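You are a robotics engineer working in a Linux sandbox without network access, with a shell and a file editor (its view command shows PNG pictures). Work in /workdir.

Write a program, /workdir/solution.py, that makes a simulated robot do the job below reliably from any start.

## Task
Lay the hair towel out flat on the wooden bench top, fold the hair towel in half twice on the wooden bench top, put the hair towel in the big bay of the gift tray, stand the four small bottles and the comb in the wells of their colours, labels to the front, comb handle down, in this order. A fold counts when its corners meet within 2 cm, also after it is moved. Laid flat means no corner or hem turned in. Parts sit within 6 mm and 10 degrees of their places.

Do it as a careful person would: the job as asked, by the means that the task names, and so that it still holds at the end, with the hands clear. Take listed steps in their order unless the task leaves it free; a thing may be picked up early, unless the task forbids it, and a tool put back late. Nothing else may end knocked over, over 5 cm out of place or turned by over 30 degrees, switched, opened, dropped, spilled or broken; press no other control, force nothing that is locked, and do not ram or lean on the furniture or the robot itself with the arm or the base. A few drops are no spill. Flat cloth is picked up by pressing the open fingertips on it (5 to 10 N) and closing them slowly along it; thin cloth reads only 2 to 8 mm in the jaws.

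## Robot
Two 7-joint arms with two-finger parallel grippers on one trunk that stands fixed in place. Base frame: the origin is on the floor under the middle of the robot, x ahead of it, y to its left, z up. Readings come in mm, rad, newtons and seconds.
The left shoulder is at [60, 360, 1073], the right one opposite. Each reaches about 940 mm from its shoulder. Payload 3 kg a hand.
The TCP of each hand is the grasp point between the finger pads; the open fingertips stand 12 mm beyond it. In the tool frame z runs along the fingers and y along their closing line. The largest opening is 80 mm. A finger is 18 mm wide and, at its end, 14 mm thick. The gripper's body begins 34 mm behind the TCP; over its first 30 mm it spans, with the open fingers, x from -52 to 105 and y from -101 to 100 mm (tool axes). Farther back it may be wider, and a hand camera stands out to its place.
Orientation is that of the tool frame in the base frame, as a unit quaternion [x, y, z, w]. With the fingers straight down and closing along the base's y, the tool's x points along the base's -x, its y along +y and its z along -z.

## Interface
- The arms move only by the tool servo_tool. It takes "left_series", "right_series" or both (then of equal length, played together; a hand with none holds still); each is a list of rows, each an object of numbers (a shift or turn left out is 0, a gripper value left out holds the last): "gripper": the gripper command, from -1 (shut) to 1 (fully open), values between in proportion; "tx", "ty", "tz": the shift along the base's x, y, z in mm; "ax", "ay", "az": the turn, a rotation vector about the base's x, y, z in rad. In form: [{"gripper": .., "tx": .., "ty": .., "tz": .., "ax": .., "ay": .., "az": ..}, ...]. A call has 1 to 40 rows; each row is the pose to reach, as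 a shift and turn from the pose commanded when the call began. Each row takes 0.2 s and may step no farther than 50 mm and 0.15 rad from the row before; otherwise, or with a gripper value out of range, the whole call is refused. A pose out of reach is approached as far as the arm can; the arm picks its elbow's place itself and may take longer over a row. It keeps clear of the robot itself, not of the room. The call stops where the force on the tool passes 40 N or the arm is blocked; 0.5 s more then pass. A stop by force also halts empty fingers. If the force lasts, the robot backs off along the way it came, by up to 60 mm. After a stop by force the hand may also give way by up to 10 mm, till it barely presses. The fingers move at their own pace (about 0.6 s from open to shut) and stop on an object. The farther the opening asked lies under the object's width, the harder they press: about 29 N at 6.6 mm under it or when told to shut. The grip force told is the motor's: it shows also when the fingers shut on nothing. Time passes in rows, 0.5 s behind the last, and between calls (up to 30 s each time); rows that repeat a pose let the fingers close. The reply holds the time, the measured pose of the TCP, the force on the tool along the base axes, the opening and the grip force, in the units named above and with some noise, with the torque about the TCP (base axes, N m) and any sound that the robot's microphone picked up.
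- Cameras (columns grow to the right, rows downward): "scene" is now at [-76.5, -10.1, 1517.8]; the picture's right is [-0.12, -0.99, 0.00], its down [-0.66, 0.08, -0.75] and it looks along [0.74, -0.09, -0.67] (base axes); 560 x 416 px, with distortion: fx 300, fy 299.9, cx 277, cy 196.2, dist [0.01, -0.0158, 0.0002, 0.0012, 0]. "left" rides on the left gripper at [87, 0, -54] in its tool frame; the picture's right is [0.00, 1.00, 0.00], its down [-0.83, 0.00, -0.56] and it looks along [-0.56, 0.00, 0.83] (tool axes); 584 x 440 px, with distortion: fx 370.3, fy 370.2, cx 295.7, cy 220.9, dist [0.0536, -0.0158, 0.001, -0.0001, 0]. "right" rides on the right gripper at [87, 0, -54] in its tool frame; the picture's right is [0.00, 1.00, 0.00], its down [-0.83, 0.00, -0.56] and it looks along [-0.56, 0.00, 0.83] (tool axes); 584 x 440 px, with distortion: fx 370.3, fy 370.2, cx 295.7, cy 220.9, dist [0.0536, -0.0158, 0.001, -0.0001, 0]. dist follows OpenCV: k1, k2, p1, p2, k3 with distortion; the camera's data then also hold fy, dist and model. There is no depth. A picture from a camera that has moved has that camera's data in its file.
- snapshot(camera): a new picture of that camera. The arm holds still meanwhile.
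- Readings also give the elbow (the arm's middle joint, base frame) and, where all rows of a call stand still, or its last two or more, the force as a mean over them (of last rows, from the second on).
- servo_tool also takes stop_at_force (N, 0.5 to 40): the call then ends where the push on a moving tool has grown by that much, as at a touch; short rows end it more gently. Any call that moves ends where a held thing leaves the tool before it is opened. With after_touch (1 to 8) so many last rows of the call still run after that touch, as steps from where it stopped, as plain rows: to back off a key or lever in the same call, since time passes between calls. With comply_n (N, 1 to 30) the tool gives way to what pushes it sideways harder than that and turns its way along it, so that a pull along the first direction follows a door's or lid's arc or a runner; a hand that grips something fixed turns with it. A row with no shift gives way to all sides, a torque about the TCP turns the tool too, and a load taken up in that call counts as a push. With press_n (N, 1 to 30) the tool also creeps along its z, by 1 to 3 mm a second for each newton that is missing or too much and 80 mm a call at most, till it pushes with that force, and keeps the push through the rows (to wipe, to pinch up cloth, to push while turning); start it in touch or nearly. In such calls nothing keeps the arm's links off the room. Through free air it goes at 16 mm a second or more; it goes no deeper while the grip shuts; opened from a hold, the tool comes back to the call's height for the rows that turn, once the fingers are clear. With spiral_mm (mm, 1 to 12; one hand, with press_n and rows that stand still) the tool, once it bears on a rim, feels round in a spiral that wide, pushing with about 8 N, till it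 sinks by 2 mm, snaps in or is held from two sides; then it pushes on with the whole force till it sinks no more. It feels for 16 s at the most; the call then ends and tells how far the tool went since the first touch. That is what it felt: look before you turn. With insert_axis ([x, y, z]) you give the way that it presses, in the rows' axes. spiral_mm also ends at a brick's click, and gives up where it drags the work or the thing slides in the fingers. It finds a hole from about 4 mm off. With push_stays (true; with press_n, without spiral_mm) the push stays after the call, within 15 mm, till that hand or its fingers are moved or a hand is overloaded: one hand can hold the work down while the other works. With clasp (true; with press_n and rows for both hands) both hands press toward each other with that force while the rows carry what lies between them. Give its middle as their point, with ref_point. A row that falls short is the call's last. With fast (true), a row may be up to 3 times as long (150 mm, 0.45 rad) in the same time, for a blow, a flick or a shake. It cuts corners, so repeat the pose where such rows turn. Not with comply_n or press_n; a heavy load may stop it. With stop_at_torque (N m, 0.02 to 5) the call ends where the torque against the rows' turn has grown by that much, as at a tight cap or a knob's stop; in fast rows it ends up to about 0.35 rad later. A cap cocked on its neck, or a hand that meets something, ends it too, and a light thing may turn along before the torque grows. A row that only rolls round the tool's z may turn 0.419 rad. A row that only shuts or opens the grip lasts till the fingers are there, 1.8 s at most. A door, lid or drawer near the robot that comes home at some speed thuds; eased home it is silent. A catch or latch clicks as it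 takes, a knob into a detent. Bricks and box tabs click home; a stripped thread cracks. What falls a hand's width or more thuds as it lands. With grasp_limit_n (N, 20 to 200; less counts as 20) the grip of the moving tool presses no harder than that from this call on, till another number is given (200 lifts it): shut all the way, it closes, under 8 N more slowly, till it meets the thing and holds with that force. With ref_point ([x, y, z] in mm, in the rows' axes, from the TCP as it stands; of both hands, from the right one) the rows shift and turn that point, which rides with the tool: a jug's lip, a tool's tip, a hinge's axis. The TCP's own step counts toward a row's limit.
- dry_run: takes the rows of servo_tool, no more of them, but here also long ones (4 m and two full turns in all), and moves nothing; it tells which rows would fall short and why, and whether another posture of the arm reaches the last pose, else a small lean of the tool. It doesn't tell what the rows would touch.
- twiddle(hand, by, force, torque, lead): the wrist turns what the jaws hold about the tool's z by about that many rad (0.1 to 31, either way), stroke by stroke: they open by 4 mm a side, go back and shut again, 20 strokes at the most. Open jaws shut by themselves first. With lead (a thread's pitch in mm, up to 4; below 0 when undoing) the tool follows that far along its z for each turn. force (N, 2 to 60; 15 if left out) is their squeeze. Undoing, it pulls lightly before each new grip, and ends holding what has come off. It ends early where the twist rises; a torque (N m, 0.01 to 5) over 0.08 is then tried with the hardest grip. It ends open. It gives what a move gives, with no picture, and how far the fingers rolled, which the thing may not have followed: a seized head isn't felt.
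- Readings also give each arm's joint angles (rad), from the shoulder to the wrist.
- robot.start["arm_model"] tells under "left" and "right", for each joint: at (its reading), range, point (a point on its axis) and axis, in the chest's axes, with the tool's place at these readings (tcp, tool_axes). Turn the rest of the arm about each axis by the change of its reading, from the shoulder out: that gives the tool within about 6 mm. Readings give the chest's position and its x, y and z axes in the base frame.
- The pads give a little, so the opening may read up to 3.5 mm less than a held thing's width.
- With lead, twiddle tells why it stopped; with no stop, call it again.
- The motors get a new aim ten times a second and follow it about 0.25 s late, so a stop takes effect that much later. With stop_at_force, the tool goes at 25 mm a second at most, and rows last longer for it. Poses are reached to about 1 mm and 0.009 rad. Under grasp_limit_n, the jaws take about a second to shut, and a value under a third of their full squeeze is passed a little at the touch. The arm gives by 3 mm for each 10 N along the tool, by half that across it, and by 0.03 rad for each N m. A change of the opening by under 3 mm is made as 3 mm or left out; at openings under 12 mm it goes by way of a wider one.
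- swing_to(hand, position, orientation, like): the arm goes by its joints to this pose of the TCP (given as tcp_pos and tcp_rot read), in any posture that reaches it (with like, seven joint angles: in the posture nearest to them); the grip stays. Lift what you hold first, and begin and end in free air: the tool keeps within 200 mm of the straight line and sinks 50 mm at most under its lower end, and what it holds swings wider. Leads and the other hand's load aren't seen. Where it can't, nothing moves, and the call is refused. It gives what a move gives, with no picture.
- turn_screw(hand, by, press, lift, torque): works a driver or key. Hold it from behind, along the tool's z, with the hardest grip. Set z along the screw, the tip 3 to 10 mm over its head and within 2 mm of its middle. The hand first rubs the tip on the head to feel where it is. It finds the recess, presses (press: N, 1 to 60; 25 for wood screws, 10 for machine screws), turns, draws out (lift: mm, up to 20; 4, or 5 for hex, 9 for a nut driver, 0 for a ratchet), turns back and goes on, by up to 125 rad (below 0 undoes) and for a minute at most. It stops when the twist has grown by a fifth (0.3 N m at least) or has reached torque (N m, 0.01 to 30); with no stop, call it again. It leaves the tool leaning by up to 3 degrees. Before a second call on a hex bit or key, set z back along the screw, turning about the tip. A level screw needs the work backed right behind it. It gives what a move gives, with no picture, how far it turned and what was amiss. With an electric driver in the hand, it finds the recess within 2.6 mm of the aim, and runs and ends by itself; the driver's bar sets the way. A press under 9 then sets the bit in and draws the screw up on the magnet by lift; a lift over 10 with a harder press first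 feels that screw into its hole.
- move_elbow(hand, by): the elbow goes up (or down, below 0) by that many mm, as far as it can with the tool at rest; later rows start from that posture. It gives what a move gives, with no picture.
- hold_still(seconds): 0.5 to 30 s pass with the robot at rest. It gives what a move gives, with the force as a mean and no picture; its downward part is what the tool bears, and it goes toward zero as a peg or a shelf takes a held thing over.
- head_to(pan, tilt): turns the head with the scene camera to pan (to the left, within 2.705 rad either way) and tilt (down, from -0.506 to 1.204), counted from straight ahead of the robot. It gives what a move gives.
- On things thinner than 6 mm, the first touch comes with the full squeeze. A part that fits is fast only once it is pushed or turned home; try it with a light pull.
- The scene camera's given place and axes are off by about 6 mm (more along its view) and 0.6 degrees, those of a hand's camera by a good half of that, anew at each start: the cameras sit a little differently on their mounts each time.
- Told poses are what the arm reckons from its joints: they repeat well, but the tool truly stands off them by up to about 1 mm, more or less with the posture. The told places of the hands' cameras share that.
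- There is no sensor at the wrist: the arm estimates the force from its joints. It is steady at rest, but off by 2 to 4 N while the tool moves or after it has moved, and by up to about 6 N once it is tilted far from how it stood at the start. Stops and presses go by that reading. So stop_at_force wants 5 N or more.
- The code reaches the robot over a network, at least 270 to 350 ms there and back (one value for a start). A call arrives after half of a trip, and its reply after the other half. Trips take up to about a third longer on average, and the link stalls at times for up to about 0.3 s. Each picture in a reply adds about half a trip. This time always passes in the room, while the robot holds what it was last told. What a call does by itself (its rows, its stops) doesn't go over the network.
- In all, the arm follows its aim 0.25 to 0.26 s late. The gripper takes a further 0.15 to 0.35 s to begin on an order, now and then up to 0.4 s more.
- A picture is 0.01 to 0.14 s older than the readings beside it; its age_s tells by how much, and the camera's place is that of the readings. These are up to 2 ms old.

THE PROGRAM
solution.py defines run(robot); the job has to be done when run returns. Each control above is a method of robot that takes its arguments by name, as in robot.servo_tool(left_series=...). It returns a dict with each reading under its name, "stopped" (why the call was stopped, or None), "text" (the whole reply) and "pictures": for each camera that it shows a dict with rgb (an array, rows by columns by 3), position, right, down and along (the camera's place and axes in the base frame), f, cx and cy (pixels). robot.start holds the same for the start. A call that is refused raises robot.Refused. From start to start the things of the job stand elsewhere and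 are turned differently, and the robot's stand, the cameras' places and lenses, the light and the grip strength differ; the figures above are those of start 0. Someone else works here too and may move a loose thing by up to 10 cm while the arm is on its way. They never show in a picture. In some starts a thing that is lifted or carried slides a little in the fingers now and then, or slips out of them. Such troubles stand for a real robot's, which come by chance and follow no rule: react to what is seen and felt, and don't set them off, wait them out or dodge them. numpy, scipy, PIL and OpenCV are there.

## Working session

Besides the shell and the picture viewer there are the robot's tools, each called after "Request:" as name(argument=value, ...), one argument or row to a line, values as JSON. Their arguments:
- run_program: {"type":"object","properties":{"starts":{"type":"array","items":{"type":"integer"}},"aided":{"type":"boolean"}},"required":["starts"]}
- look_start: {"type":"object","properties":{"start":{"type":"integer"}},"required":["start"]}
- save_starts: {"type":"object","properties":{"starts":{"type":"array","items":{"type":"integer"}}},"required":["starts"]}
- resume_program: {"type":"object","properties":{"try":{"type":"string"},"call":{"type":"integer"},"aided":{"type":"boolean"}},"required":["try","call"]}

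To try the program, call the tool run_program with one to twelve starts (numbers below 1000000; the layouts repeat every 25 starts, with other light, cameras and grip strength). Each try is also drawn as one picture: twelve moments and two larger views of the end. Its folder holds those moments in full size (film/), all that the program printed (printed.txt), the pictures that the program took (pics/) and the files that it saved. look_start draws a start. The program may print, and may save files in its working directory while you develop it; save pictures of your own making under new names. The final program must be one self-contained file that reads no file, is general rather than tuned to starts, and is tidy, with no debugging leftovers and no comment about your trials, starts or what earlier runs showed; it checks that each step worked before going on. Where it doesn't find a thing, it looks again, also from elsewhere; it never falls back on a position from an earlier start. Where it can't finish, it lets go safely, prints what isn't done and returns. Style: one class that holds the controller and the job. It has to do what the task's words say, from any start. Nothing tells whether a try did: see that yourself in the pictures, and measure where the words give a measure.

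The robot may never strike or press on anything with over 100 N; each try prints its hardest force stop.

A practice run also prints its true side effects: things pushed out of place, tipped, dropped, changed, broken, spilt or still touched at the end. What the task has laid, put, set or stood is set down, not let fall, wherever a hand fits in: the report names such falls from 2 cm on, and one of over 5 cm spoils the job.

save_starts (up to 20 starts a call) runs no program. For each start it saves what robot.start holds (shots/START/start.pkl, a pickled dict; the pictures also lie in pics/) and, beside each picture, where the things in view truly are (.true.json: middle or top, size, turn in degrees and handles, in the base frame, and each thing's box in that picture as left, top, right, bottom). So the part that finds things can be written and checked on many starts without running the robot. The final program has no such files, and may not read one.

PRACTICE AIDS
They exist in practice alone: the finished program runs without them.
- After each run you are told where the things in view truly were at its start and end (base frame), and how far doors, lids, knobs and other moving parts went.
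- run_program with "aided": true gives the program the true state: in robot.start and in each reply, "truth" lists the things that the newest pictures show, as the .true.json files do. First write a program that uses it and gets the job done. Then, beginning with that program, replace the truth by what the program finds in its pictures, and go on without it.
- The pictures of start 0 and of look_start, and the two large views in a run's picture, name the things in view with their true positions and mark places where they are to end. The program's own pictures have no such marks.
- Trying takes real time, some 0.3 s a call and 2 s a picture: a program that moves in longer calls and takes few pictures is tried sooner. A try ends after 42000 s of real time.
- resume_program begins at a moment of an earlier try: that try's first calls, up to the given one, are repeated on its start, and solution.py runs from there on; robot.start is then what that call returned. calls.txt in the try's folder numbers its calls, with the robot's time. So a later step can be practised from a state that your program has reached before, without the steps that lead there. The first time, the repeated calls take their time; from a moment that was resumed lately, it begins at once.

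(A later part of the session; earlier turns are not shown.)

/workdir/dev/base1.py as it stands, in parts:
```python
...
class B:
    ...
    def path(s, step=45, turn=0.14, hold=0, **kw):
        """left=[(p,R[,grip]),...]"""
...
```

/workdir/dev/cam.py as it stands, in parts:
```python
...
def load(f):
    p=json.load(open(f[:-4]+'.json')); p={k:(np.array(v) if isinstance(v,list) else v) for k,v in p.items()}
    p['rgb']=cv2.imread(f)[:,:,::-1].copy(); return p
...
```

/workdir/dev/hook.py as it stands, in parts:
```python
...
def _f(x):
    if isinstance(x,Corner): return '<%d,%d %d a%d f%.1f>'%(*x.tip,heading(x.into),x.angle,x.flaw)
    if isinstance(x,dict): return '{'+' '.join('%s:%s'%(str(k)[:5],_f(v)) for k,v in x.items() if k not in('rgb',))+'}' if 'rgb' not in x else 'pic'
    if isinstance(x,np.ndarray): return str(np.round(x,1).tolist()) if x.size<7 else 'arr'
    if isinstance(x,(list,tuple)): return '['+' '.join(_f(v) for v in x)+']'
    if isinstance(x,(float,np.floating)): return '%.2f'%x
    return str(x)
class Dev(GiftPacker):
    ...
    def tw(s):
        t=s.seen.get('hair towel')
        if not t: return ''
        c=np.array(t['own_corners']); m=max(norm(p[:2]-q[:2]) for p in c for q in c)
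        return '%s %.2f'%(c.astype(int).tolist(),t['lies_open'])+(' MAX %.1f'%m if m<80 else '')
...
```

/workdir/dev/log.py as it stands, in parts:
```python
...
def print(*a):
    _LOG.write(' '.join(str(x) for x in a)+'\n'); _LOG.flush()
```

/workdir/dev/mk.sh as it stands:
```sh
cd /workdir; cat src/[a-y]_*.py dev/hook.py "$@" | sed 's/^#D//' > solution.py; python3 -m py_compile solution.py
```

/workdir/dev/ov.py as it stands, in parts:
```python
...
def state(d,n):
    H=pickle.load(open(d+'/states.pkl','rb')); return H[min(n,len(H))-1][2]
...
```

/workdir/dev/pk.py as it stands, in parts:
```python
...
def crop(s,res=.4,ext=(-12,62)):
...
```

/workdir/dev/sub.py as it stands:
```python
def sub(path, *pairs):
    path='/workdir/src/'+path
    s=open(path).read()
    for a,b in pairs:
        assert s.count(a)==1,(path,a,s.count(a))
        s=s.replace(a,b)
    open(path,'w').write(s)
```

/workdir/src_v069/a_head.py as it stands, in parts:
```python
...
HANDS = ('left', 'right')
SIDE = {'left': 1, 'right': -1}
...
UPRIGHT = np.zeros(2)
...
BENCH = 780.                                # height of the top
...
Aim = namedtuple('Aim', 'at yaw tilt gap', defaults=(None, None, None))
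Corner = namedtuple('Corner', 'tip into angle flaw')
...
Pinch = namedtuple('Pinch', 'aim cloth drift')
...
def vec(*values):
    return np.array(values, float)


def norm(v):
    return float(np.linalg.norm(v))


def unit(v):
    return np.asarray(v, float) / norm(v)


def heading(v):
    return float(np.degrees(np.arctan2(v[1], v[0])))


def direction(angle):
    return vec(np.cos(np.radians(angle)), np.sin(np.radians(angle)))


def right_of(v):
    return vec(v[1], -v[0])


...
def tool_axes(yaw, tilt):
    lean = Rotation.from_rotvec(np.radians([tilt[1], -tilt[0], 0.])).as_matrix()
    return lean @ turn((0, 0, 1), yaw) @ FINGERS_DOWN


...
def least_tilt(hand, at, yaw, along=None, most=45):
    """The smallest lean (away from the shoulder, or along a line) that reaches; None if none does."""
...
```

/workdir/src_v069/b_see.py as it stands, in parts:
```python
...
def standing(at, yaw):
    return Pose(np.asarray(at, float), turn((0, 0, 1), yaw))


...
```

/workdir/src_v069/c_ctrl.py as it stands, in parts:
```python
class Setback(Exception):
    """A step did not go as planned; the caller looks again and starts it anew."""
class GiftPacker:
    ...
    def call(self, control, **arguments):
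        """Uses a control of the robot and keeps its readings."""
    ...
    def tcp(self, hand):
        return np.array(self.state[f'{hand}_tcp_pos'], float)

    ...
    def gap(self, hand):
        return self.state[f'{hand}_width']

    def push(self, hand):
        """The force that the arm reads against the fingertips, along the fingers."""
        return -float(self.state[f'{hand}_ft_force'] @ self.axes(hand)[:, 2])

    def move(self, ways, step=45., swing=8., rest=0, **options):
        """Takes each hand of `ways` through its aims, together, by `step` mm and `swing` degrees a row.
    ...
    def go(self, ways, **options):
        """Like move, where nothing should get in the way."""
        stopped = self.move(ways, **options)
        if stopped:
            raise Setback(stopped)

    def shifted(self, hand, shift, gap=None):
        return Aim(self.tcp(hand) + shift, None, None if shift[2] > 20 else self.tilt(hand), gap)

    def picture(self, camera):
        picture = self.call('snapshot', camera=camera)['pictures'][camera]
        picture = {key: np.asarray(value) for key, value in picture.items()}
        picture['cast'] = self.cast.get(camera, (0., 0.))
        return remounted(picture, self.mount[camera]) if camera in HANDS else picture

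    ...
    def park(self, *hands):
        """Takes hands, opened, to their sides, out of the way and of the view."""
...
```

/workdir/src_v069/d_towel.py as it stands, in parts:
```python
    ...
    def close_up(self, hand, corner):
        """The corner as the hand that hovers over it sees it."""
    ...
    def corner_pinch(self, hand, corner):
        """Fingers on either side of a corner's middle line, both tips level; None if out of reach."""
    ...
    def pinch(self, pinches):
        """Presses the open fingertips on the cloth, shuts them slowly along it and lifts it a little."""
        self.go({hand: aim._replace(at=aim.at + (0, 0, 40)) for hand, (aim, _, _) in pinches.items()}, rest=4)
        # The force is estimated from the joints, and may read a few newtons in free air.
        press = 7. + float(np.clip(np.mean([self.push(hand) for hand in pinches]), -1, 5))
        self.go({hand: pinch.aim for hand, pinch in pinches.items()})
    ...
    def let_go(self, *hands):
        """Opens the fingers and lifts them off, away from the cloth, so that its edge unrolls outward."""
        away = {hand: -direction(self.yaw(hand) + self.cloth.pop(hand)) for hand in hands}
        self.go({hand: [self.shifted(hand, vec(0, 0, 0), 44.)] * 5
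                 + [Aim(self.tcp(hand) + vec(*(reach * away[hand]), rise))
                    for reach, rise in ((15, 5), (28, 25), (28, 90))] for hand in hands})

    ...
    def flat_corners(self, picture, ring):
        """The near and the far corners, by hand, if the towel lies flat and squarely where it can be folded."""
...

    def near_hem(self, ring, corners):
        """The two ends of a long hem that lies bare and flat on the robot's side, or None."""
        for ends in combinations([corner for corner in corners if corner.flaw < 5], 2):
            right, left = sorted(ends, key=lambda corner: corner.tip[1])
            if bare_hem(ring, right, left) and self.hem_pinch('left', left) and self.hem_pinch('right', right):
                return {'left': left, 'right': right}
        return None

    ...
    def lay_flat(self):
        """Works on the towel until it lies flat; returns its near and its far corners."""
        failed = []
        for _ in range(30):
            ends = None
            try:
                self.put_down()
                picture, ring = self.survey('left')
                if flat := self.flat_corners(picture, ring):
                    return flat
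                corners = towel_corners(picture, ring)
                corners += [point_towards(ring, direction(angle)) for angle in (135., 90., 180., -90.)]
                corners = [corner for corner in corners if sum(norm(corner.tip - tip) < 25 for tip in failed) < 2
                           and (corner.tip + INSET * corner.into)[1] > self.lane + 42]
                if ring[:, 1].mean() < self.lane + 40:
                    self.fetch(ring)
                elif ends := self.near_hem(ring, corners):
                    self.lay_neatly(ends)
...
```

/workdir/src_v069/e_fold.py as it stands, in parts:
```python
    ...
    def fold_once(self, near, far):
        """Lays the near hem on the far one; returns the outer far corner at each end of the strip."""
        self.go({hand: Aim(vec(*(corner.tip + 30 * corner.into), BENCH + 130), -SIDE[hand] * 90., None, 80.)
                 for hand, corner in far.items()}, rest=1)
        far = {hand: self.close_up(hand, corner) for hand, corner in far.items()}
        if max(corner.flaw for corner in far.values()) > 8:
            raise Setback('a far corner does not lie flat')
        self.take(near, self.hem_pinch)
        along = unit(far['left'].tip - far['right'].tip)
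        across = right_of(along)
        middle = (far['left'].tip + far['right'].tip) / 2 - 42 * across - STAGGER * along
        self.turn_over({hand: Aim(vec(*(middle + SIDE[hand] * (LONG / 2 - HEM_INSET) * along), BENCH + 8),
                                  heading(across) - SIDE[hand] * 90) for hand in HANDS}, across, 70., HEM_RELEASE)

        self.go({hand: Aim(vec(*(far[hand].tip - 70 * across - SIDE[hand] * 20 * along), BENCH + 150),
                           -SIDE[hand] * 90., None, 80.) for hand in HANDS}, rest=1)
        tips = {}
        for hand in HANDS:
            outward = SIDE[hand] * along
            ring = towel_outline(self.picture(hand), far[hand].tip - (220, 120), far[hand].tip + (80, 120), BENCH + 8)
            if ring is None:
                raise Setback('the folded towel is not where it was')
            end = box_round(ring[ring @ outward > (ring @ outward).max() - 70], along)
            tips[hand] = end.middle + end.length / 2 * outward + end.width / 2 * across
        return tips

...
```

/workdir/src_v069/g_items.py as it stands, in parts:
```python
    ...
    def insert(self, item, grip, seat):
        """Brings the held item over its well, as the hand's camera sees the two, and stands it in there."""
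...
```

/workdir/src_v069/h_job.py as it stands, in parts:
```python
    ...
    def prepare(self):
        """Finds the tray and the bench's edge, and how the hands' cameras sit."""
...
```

View /tmp/f.png

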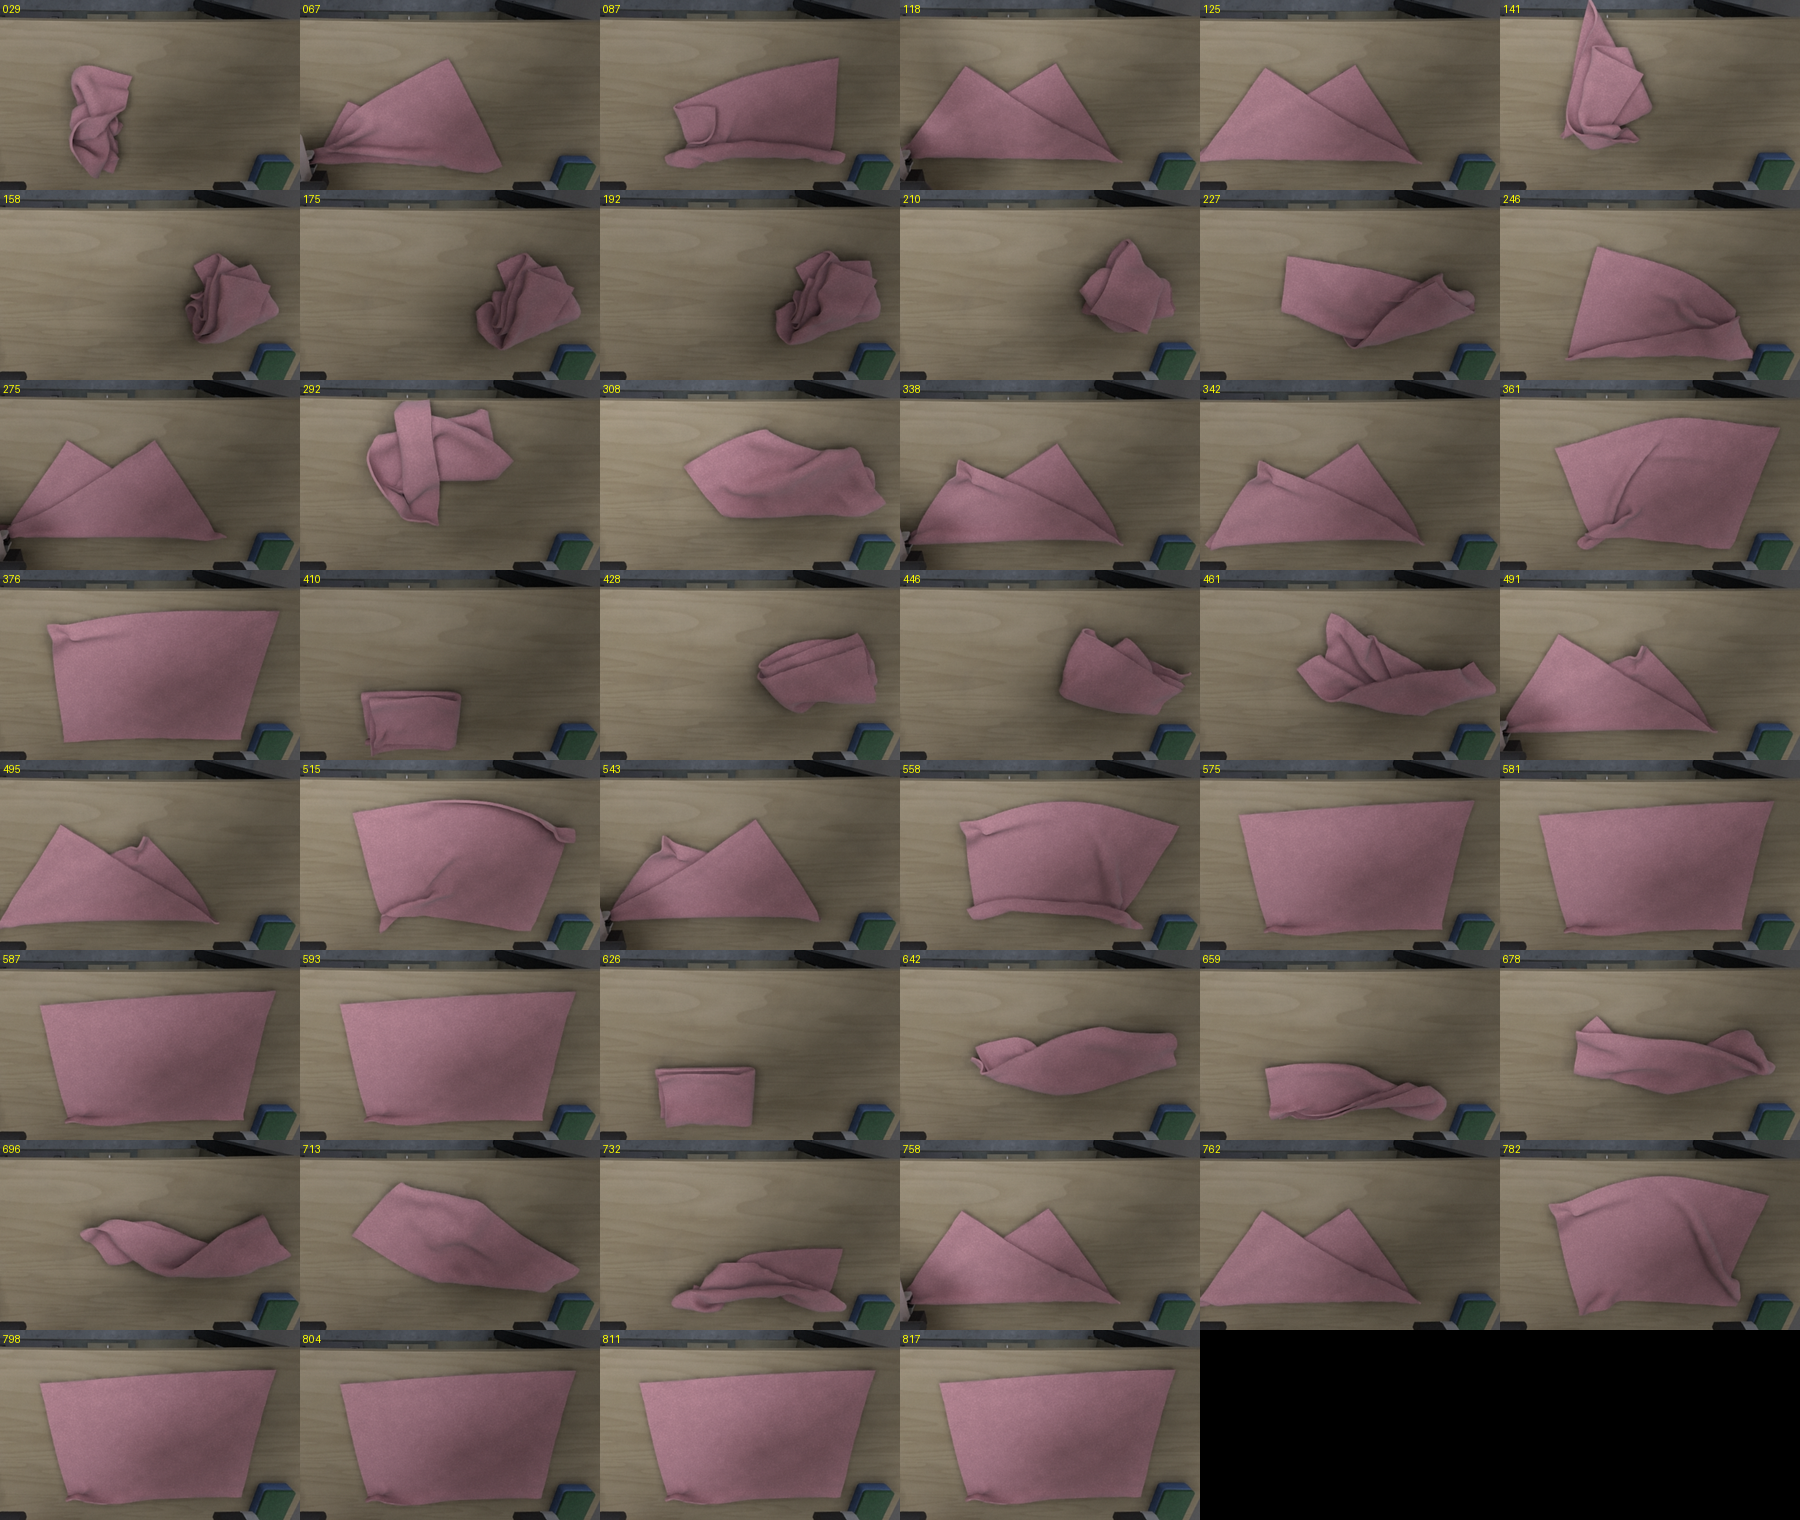

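View /tmp/g.png

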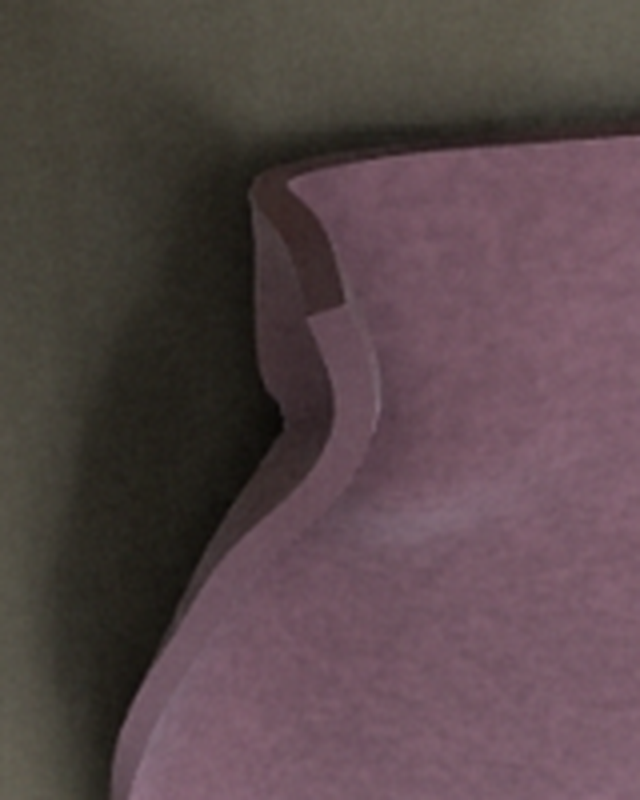

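```bash
cd /workdir && grep -n "^def " src/a_head.py | sed -n 18,40p; python3 - <<'EOF'
import json,numpy as np
j=json.load(open('/workdir/runs/069_start1039/pics/820_right.json'))
def bp(u,v,z):
    d=np.array(j['along'])+(u-j['cx'])/j['f']*np.array(j['right'])+(v-j['cy'])/j['f']*np.array(j['down'])
    p=np.array(j['position']); return (p+d*(z-p[2])/d[2]).round()
print(list(j.keys()))
for u,v,z in ((392,220,795),(375,222,800),(385,232,790),(360,167,817),(345,135,786),(308,285,786),(440,123,786)): print(u,v,bp(u,v,z))
EOF
cat > dev/k0.py <<'EOF'
def kstat(j,tag):
    j.go({'right':[j.shifted('right',vec(0,0,max(0,880-j.tcp('right')[2]))),Aim(vec(825,-35,BENCH+130),90.,None,80.)]},rest=1)
    j.picture('right')
    print('RES n%d'%j.n,tag,j.tw())
def spread(j,at,yaw,force,g0=0.,g1=70.,hand='right'):
    p=vec(*at,BENCH+26)
    tilt=least_tilt(hand,p,yaw,direction(yaw),25)
    if tilt is None: tilt=least_tilt(hand,p,yaw)
    p=p-vec(*(12*tool_axes(yaw,tilt)[:2,2]),0)
    j.go({hand:[Aim(p+(0,0,60),yaw,None,g0),Aim(p+(0,0,30),yaw,tilt)]},rest=3)
    j.go({hand:Aim(p,yaw,tilt)},step=10.)
    for _ in range(2): j.call('servo_tool',**{hand+'_series':[{'tz':0.}]*4},press_n=force)
    print('   pressed',j.tcp(hand),j.push(hand),tilt)
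    if g1>g0:
        j.call('servo_tool',**{hand+'_series':[{'gripper':g/40-1} for g in [*np.linspace(g0+14,g1,9),g1,g1]]},press_n=force)
        print('   opened',j.tcp(hand),j.push(hand),j.gap(hand))
    j.move({hand:j.shifted(hand,vec(-3,0,45))},step=15.)
    kstat(j,'spread %s %d %d'%(at,yaw,force))
def kstart(robot):
    j=Dev(robot); j.front=528.; j.tray=standing((705,-340,780),0)
    j.park('left'); kstat(j,'start'); return j
EOF
cat > dev/k1.py <<'EOF'
def run(robot):
    j=kstart(robot)
    spread(j,(822,-32),0.,12.,0.,0.)
    spread(j,(822,-32),0.,10.)
    spread(j,(822,-32),-40.,10.)
    spread(j,(822,-32),50.,10.)
EOF
sh dev/mk.sh dev/k0.py dev/k1.py && echo built
```

```text
192:def colours(picture, blur=0.8):
199:def colour_cast(picture, low, high):
208:def pinkness(picture):
213:def towel_outline(picture, low, high, z=BENCH + 3):
235:def area(ring):
239:def towel_corners(picture, ring):
272:def hem_clarity(picture, start, end):
285:def bare_hem(ring, right, left):
295:def box_round(ring, along):
302:def fold_error(picture, ring, packet, z):
323:def point_towards(ring, away, near=None):
337:def mount_error(picture, tcp, axes, gap):
364:def remounted(picture, error):
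['position', 'right', 'down', 'along', 'f', 'cx', 'cy', 'fy', 'dist', 'model', 'age_s']
392 220 [810.  -3. 795.]
375 222 [819.  -4. 800.]
385 232 [812.  11. 790.]
360 167 [829. -46. 817.]
345 135 [839. -44. 786.]
308 285 [857.  73. 786.]
440 123 [797. -55. 786.]
built
```

Request:
resume_program(
  try="069_start1039",
  call=733,
  aided=true,
)

```text
start 1039: the program ran to its end; ended at 2036 s after 34 calls; force stops 0; side effects: none; picture: runs/070_start1039/film.png
truly, at the start (base frame, mm): hair towel middle [720.0, 21.0, 810.0], its own corners [[825.0, 66.0, 783.0], [696.0, -3.0, 784.0], [613.0, 92.0, 784.0], [845.0, -1.0, 783.0]], 19% lying open; wooden bench top top [770.0, -250.0, 780.0], turned -90.0 degrees; big bay of the gift tray top [667.0, -340.0, 784.0], turned -90.0 degrees; mini shampoo middle [583.0, -699.0, 833.0], turned 94.0 degrees; mini conditioner middle [628.0, -595.0, 841.0], turned -105.0 degrees; hair oil middle [658.0, -494.0, 829.0], turned -117.0 degrees; hair serum middle [568.0, -615.0, 833.0], turned -90.0 degrees; comb middle [568.0, -559.0, 855.0], turned -90.0 degrees
truly, at the end (base frame, mm): hair towel middle [717.0, 122.0, 783.0], its own corners [[557.0, 324.0, 784.0], [595.0, -93.0, 783.0], [879.0, -73.0, 798.0], [855.0, 328.0, 784.0]], 97% lying open; lab beaker middle [995.0, 125.0, 827.0], turned -180.0 degrees; kitchen scale tare button middle [1094.0, 130.0, 799.0], slid to -0.0 (shut 0.0, open 2.0); gift tray middle [705.0, -340.0, 798.0], turned -90.0 degrees; conditioner bottle middle [1176.0, -13.0, 941.0], turned -91.0 degrees; conditioner bottle middle [1174.0, -99.0, 941.0], turned -89.0 degrees; conditioner bottle middle [1188.0, -185.0, 941.0], turned -86.0 degrees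; conditioner bottle middle [1255.0, -19.0, 941.0], turned -92.0 degrees; kitchen scale middle [1180.0, 185.0, 789.0], turned -90.0 degrees; conditioner bottle middle [1255.0, -93.0, 941.0], turned -88.0 degrees; conditioner bottle middle [1184.0, -280.0, 941.0], turned -90.0 degrees
truly, parts that move: flip lid turns from 0 (shut) to 165 (open) degrees: 0 at the start, 0 to 0 on the way, 0 at the end; kitchen scale tare button slides from 0 (shut) to 2 (open) mm: -0 at the start, -0 to -0 on the way, -0 at the end
```

```bash
cd /workdir && cp release_069.py solution.py; cut -c1-200 runs/070_start1039/log.txt; cat > dev/kv.py <<'EOF'
from PIL import Image
import glob,sys
fs=[f for r in sys.argv[1:] for f in sorted(glob.glob('/workdir/runs/%s*/pics/*right.png'%r))]
n=min(len(fs),4)
M=Image.new('RGB',(440*n,360*((len(fs)+n-1)//n)))
for i,f in enumerate(fs): M.paste(Image.open(f).convert('RGB').crop((144,10,584,370)),(440*(i%n),360*(i//n)))
M.save('/tmp/k.png'); print(len(fs))
EOF
python3 dev/kv.py 070
```

```text
RES n3 start [[547, 338, 785], [572, -79, 783], [828, -50, 817], [842, 356, 784]] 0.98
   pressed [823.7 -30.8 798.5] 11.442311876654541 [16.  0.]
RES n10 spread (822, -32) 0 12 [[547, 337, 784], [581, -81, 783], [837, -50, 811], [844, 354, 784]] 0.99
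   pressed [822.  -31.5 797.6] 8.646548978497636 [16.  0.]
   opened [823.9 -32.6 796.6] 9.956987031693084 69.4
RES n18 spread (822, -32) 0 10 [[546, 333, 783], [592, -83, 783], [850, -41, 811], [844, 353, 784]] 0.97
   pressed [822.9 -30.4 798.6] 8.906373551601995 [12.9  5.5]
   opened [822.5 -30.6 806.2] 10.330377019102063 68.8
RES n26 spread (822, -32) -40 10 [[551, 333, 785], [578, -84, 783], [854, -60, 807], [849, 340, 784]] 0.98
   pressed [822.6 -31.7 797.9] 10.204969263422372 [10.3 12.3]
   opened [822.4 -30.2 797.5] 10.174174539631705 69.4
RES n34 spread (822, -32) 50 10 [[557, 324, 784], [595, -93, 783], [879, -73, 798], [855, 328, 784]] 0.97
5
```

View /tmp/k.png

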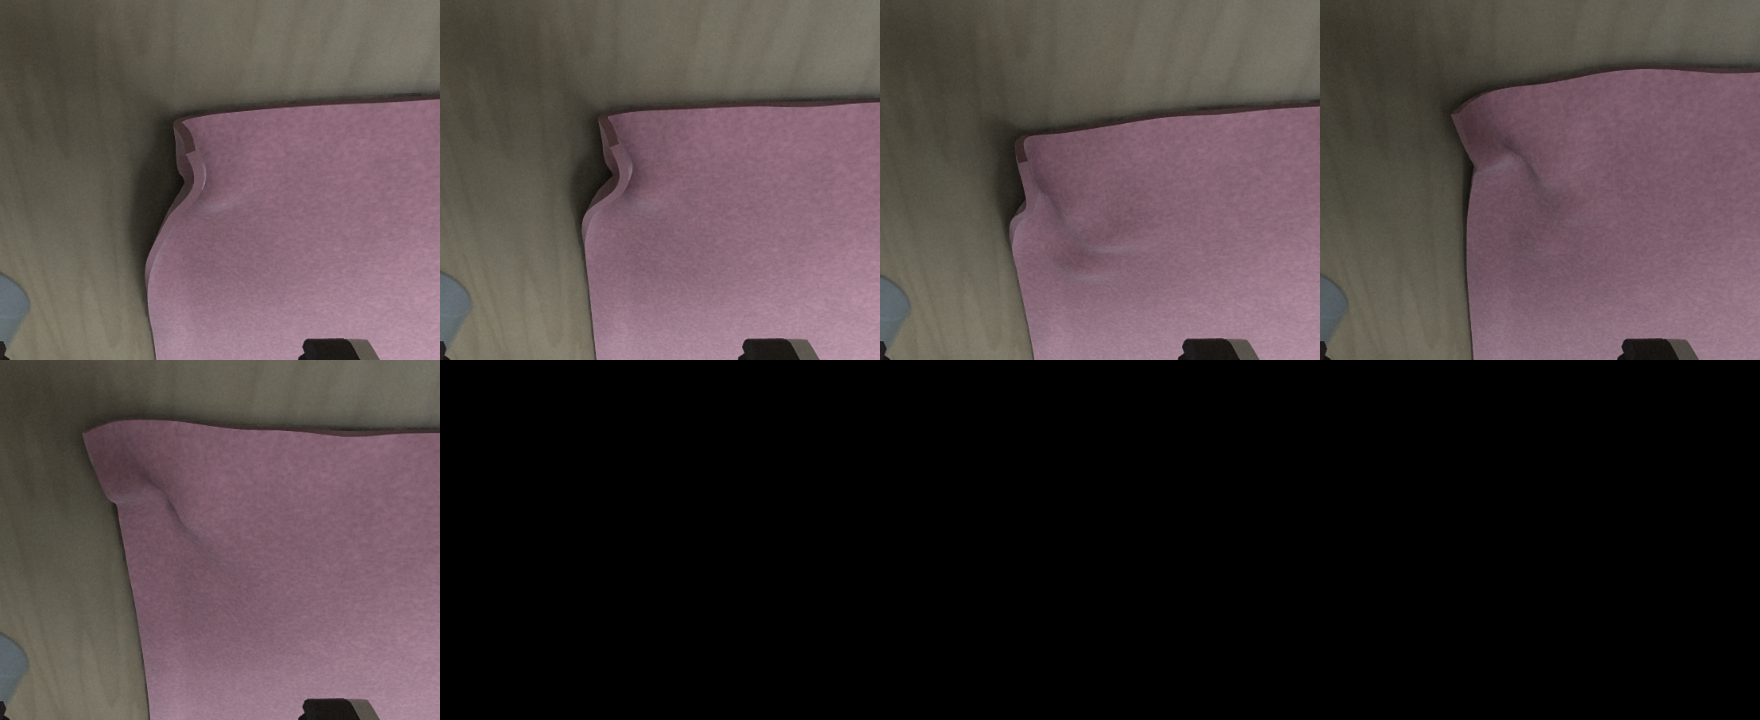

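```bash
cd /workdir && cat > dev/k1.py <<'EOF'
def run(robot):
    j=kstart(robot)
    def frame():
        c=np.array(j.seen['hair towel']['own_corners'])[:,:2]
        u=unit(c[0]-c[1]); return c[2],u,-right_of(u)
    for a,b,f,g0 in ((32,6,25.,14.),(32,12,25.,14.),(28,12,25.,0.),(38,24,25.,20.)):
        t,u,v=frame()
        spread(j,tuple((t+a*u+b*v).round()),heading(u)-90,f,g0,66.)
EOF
sh dev/mk.sh dev/k0.py dev/k1.py && echo built
```

```text
built
```

Request:
resume_program(
  try="069_start1039",
  call=733,
  aided=true,
)

```text
start 1039: the program ran to its end; ended at 2045 s after 35 calls; force stops 0; side effects: none; picture: runs/071_start1039/film.png
truly, at the start (base frame, mm): hair towel middle [720.0, 21.0, 810.0], its own corners [[825.0, 66.0, 783.0], [696.0, -3.0, 784.0], [613.0, 92.0, 784.0], [845.0, -1.0, 783.0]], 19% lying open; wooden bench top top [770.0, -250.0, 780.0], turned -90.0 degrees; big bay of the gift tray top [667.0, -340.0, 784.0], turned -90.0 degrees; mini shampoo middle [583.0, -699.0, 833.0], turned 94.0 degrees; mini conditioner middle [628.0, -595.0, 841.0], turned -105.0 degrees; hair oil middle [658.0, -494.0, 829.0], turned -117.0 degrees; hair serum middle [568.0, -615.0, 833.0], turned -90.0 degrees; comb middle [568.0, -559.0, 855.0], turned -90.0 degrees
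truly, at the end (base frame, mm): hair towel middle [742.0, 99.0, 783.0], its own corners [[568.0, 288.0, 784.0], [631.0, -122.0, 784.0], [904.0, -86.0, 807.0], [865.0, 317.0, 784.0]], 98% lying open; wooden bench top top [770.0, -250.0, 780.0], turned -90.0 degrees; lab beaker middle [995.0, 125.0, 827.0], turned -180.0 degrees; kitchen scale tare button middle [1094.0, 130.0, 799.0], slid to -0.0 (shut 0.0, open 2.0); gift tray middle [705.0, -340.0, 798.0], turned -90.0 degrees; conditioner bottle middle [1176.0, -13.0, 941.0], turned -91.0 degrees; conditioner bottle middle [1174.0, -99.0, 941.0], turned -89.0 degrees; conditioner bottle middle [1188.0, -185.0, 941.0], turned -86.0 degrees; conditioner bottle middle [1255.0, -19.0, 941.0], turned -92.0 degrees; kitchen scale middle [1180.0, 185.0, 789.0], turned -90.0 degrees; conditioner bottle middle [1255.0, -93.0, 941.0], turned -88.0 degrees; conditioner bottle middle [1184.0, -280.0, 941.0], turned -90.0 degrees
truly, parts that move: kitchen scale tare button slides from 0 (shut) to 2 (open) mm: -0 at the start, -0 to -0 on the way, -0 at the end; flip lid turns from 0 (shut) to 165 (open) degrees: 0 at the start, 0 to 0 on the way, 0 at the end
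```

```bash
cd /workdir && cp release_069.py solution.py; cut -c1-200 runs/071_start1039/log.txt; python3 dev/kv.py 071
```

```text
RES n3 start [[547, 338, 785], [572, -79, 783], [828, -50, 817], [842, 356, 784]] 0.98
   pressed [825.4 -15.6 797. ] 24.181112627406282 [17.  1.]
   opened [826.2 -12.3 797.2] 23.904508436823303 63.4
RES n11 spread (np.float64(820.0), np.float64(-18.0)) 3 25 [[554, 324, 784], [590, -92, 784], [840, -67, 812], [852, 338, 784]] 0.97
   pressed [829.9 -34.1 796.9] 24.496886141098418 [14.9  1.3]
   opened [831.6 -29.7 796.6] 24.396333599557778 63.4
RES n19 spread (np.float64(825.0), np.float64(-36.0)) 4 25 [[560, 309, 784], [604, -104, 784], [865, -78, 811], [856, 327, 784]] 0.97
   pressed [857.1 -48.4 798.2] 24.54188224897382 [21.9  2.3]
   opened [859.5 -46.4 797.2] 22.59006519528082 63.7
RES n27 spread (np.float64(850.0), np.float64(-51.0)) 6 25 [[562, 302, 784], [617, -112, 784], [883, -83, 808], [860, 323, 784]] 0.97
   pressed [862.7 -44.3 797.6] 25.401254788640355 [23.8  3.2]
   opened [864.7 -42.  797.6] 28.22419966863877 63.4
RES n35 spread (np.float64(854.0), np.float64(-48.0)) 7 25 [[568, 288, 784], [631, -122, 784], [904, -86, 807], [865, 317, 784]] 0.98
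5
```

View /tmp/k.png

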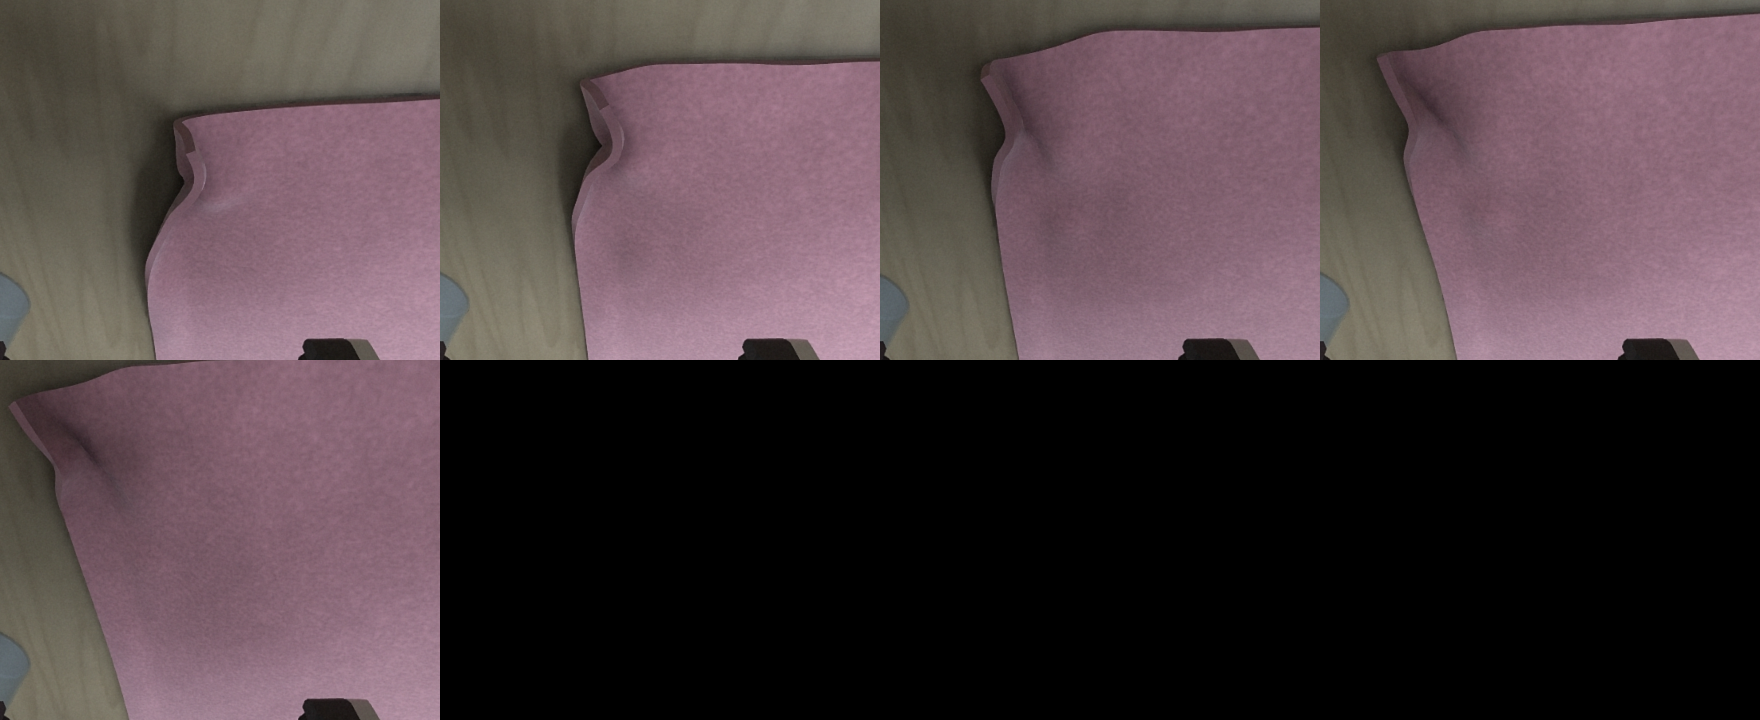

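```bash
cd /workdir && cat > dev/k1.py <<'EOF'
def run(robot):
    j=kstart(robot)
    for other,force in ((3,12.),(0,15.)):
        c=np.array(j.seen['hair towel']['own_corners'])[:,:2]
        u=unit(c[0]-c[1]); v=-right_of(u)
        ri=unit(u+v); li=unit(v-u) if other==3 else -ri
        P={'right':j.corner_pinch('right',Corner(c[2]-28*ri,ri,90,0)),'left':j.corner_pinch('left',Corner(c[other],li,90,0))}
        if P['right'] is None:
            at=vec(*(c[2]+7*ri),BENCH+24); P['right']=Pinch(Aim(at,heading(ri),least_tilt('right',at,heading(ri)),52.),ri,UPRIGHT)
        j.go({h:Aim(vec(*p.aim.at[:2],BENCH+110),p.aim.yaw,None,80.) for h,p in P.items()})
        try: j.pinch(P)
        except Setback as e:
            print('pinch',e); j.let_go(*list(j.cloth)); j.park('left'); kstat(j,'nopinch'); continue
        j.go({h:j.shifted(h,vec(-60*(other==3 or h=='right'),0,40)) for h in HANDS},step=20.,rest=2)
        j.picture('right')
        d=unit(j.tcp('left')-j.tcp('right'))
        print(j.move({h:j.shifted(h,SIDE[h]*d*55) for h in HANDS},step=5.,stop_at_force=force))
        print('span',norm(j.tcp('left')-j.tcp('right')),j.state['left_ft_force'],j.state['right_ft_force'],j.gap('left'),j.gap('right'))
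        j.picture('right'); print(j.tw())
        j.move({h:Aim(vec(*(j.tcp(h)-SIDE[h]*d*8)[:2],BENCH+30),None,j.tilt(h)) for h in HANDS},step=15.)
        j.let_go(*HANDS); j.park('left'); kstat(j,'pulled %d'%other)
EOF
sh dev/mk.sh dev/k0.py dev/k1.py && echo built
```

```text
built
```

Request:
resume_program(
  try="069_start1039",
  call=733,
  aided=true,
)

```text
start 1039: the program ran to its end; ended at 2039 s after 34 calls; force stops 0; side effects: none; picture: runs/072_start1039/film.png
truly, at the start (base frame, mm): hair towel middle [720.0, 21.0, 810.0], its own corners [[825.0, 66.0, 783.0], [696.0, -3.0, 784.0], [613.0, 92.0, 784.0], [845.0, -1.0, 783.0]], 19% lying open; wooden bench top top [770.0, -250.0, 780.0], turned -90.0 degrees; big bay of the gift tray top [667.0, -340.0, 784.0], turned -90.0 degrees; mini shampoo middle [583.0, -699.0, 833.0], turned 94.0 degrees; mini conditioner middle [628.0, -595.0, 841.0], turned -105.0 degrees; hair oil middle [658.0, -494.0, 829.0], turned -117.0 degrees; hair serum middle [568.0, -615.0, 833.0], turned -90.0 degrees; comb middle [568.0, -559.0, 855.0], turned -90.0 degrees
truly, at the end (base frame, mm): hair towel middle [660.0, 121.0, 792.0], its own corners [[552.0, 352.0, 783.0], [584.0, -4.0, 783.0], [741.0, -105.0, 796.0], [784.0, 267.0, 786.0]], 48% lying open; wooden bench top top [770.0, -250.0, 780.0], turned -90.0 degrees; lab beaker middle [995.0, 125.0, 827.0], turned -180.0 degrees; kitchen scale tare button middle [1094.0, 130.0, 799.0], slid to -0.0 (shut 0.0, open 2.0); gift tray middle [705.0, -340.0, 798.0], turned -90.0 degrees; conditioner bottle middle [1176.0, -13.0, 941.0], turned -91.0 degrees; conditioner bottle middle [1174.0, -99.0, 941.0], turned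 -89.0 degrees; conditioner bottle middle [1188.0, -185.0, 941.0], turned -86.0 degrees; conditioner bottle middle [1255.0, -19.0, 941.0], turned -92.0 degrees; kitchen scale middle [1180.0, 185.0, 789.0], turned -90.0 degrees; conditioner bottle middle [1255.0, -93.0, 941.0], turned -88.0 degrees; conditioner bottle middle [1184.0, -280.0, 941.0], turned -90.0 degrees
truly, parts that move: kitchen scale tare button slides from 0 (shut) to 2 (open) mm: -0 at the start, -0 to -0 on the way, -0 at the end; flip lid turns from 0 (shut) to 165 (open) degrees: 0 at the start, 0 to 0 on the way, 0 at the end
```

```bash
cd /workdir && cp release_069.py solution.py; cut -c1-200 runs/072_start1039/log.txt; python3 dev/kv.py 072
```

```text
RES n3 start [[547, 338, 785], [572, -79, 783], [828, -50, 817], [842, 356, 784]] 0.98
   PINCH press 8.2 r 9.1/6.7 l 4.4/7.8 -> r 4.7/8.4 w4.2 q3 0.33 l 4.4/8.4 w4.2 q3 0.16
#9 t1983 pinch  -> None | w 3.8 4.2 | [[563, 341, 785], [576, -77, 783], [805, -32, 853], [830, 345, 834]] 0.89
   #12 stopped stopped in row 7 (left hand): the force on the tool changed by as much as was asked; the commanded pose now li
stopped in row 7 (left hand): the force on the tool changed by as much as was asked; the commanded pose now lies on the row's line, as far along as the tool got
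span 384.54900858018084 [0.2, -5.1, 1.0] [1.9, 4.8, 1.1] 3.8 4.2
[[560, 340, 788], [576, -77, 783], [746, -44, 893], [770, 358, 875]] 0.66
#15 t1994 let_go [left right] -> None | w 44.2 44.2 | [[560, 340, 788], [576, -77, 783], [763, -44, 827], [781, 351, 787]] 0.71
RES n18 pulled 3 [[560, 340, 788], [576, -77, 783], [763, -43, 827], [781, 351, 787]] 0.71
   PINCH press 7.8 r 7.4/5.1 l 4.2/6.4 r 6.6/7.4 l 4.0/8.8 -> r 6.5/7.6 w7.0 q3 0.33 l 4.2/8.1 w4.8 q3 0.17
#25 t2021 pinch  -> None | w 4.8 6.1 | [[576, 337, 842], [583, -58, 784], [758, -35, 870], [781, 350, 784]] 0.63
None
span 460.7039179342846 [0.2, -1.9, 0.3] [-0.3, 2.7, 0.6] 4.8 4.8
[[561, 389, 882], [586, 9, 784], [715, -85, 909], [782, 270, 786]] 0.41
#31 t2033 let_go [left right] -> None | w 43.8 43.8 | [[552, 352, 783], [584, -4, 783], [741, -105, 796], [784, 267, 786]] 0.48
RES n34 pulled 0 [[552, 352, 783], [584, -4, 783], [741, -105, 796], [784, 267, 786]] 0.48
7
```

View /tmp/k.png

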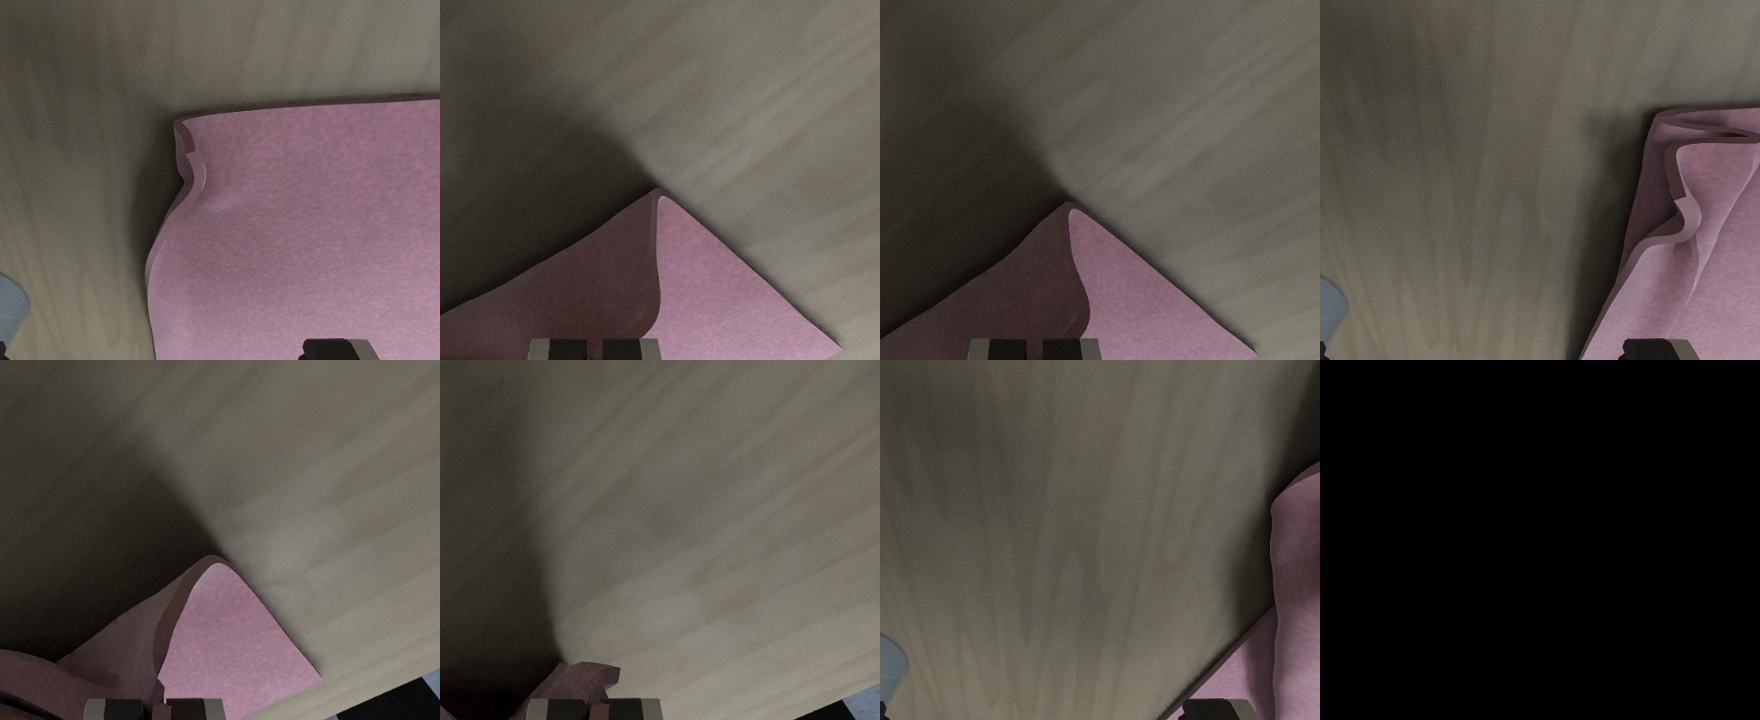

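```bash
cd /workdir && python3 - <<'EOF'
import sys; sys.path.insert(0,'dev')
from sub import sub
sub('e_fold.py',('''        self.go({hand: Aim(vec(*(corner.tip + 30 * corner.into), BENCH + 130), -SIDE[hand] * 90., None, 80.)
                 for hand, corner in far.items()}, rest=1)
        far = {hand: self.close_up(hand, corner) for hand, corner in far.items()}
        if max(corner.flaw for corner in far.values()) > 8:
            raise Setback('a far corner does not lie flat')
''',''))
sub('d_towel.py',('''    def near_hem(self, ring, corners):
''','''    def confirm_flat(self, near, far):
        """Like flat_corners, with the far corners as the hands see them from close by."""
        self.go({hand: Aim(vec(*(corner.tip + 30 * corner.into), BENCH + 130), -SIDE[hand] * 90., None, 80.)
                 for hand, corner in far.items()}, rest=1)
        far = {hand: self.close_up(hand, corner) for hand, corner in far.items()}
        if max(corner.flaw for corner in far.values()) < 8:
            return near, far
        print('Laying the towel out: a far corner does not lie flat.')
        self.park('right')
        return None

    def near_hem(self, ring, corners):
'''),
('''                if flat := self.flat_corners(picture, ring):
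''','''                if (flat := self.flat_corners(picture, ring)) and (flat := self.confirm_flat(*flat)):
'''))
EOF
cat > dev/k2.py <<'EOF'
def run(robot):
    j=Dev(robot)
    j.prepare()
    count=[0]
    sv=Dev.survey
    def survey(s,hand):
        count[0]+=1
        if count[0]>4: raise KeyboardInterrupt
        return sv(s,hand)
    Dev.survey=survey
    try: print('RES',_f(j.lay_flat()))
    except KeyboardInterrupt: print('RES cut')
EOF
sh dev/mk.sh dev/k2.py && echo built
```

```text
built
```

Request:
resume_program(
  try="069_start1039",
  call=733,
  aided=true,
)

```text
start 1039: the program ran to its end; ended at 2037 s after 42 calls; force stops 0; side effects: none; picture: runs/073_start1039/film.png
truly, at the start (base frame, mm): hair towel middle [720.0, 21.0, 810.0], its own corners [[825.0, 66.0, 783.0], [696.0, -3.0, 784.0], [613.0, 92.0, 784.0], [845.0, -1.0, 783.0]], 19% lying open; wooden bench top top [770.0, -250.0, 780.0], turned -90.0 degrees; big bay of the gift tray top [667.0, -340.0, 784.0], turned -90.0 degrees; mini shampoo middle [583.0, -699.0, 833.0], turned 94.0 degrees; mini conditioner middle [628.0, -595.0, 841.0], turned -105.0 degrees; hair oil middle [658.0, -494.0, 829.0], turned -117.0 degrees; hair serum middle [568.0, -615.0, 833.0], turned -90.0 degrees; comb middle [568.0, -559.0, 855.0], turned -90.0 degrees
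truly, at the end (base frame, mm): hair towel middle [705.0, 140.0, 784.0], its own corners [[547.0, 338.0, 785.0], [572.0, -79.0, 783.0], [828.0, -50.0, 817.0], [842.0, 356.0, 784.0]], 98% lying open; wooden bench top top [770.0, -250.0, 780.0], turned -90.0 degrees; big bay of the gift tray top [667.0, -340.0, 784.0], turned -90.0 degrees; mini shampoo middle [583.0, -699.0, 833.0], turned 94.0 degrees; mini conditioner middle [628.0, -595.0, 841.0], turned -105.0 degrees; hair oil middle [658.0, -494.0, 829.0], turned -117.0 degrees; hair serum middle [568.0, -615.0, 833.0], turned -90.0 degrees; comb middle [568.0, -559.0, 855.0], turned -90.0 degrees; kit board middle [600.0, -555.0, 795.0], turned -90.0 degrees
truly, parts that move: kitchen scale tare button slides from 0 (shut) to 2 (open) mm: -0 at the start, -0 to -0 on the way, -0 at the end
```

```bash
cd /workdir && cp release_069.py solution.py; cut -c1-230 runs/073_start1039/log.txt
```

```text
  traysupport 0.66
#13 t1990 measure_tray [] -> None | w 80.0 80.0 | 
  front 516.07 0.96
#24 t2012 survey [left] -> !! the towel is not to be seen | w 80.0 80.0 | [[547, 338, 785], [572, -79, 783], [828, -50, 817], [842, 356, 784]] 0.98
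Laying the towel out: the towel is not to be seen.
#30 t2020 survey [left] -> !! the towel is not to be seen | w 80.0 80.0 | [[547, 338, 785], [572, -79, 783], [828, -50, 817], [842, 356, 784]] 0.98
Laying the towel out: the towel is not to be seen.
#36 t2028 survey [left] -> !! the towel is not to be seen | w 80.0 80.0 | [[547, 338, 785], [572, -79, 783], [828, -50, 817], [842, 356, 784]] 0.98
Laying the towel out: the towel is not to be seen.
#42 t2036 survey [left] -> !! the towel is not to be seen | w 80.0 80.0 | [[547, 338, 785], [572, -79, 783], [828, -50, 817], [842, 356, 784]] 0.98
Laying the towel out: the towel is not to be seen.
RES cut
```

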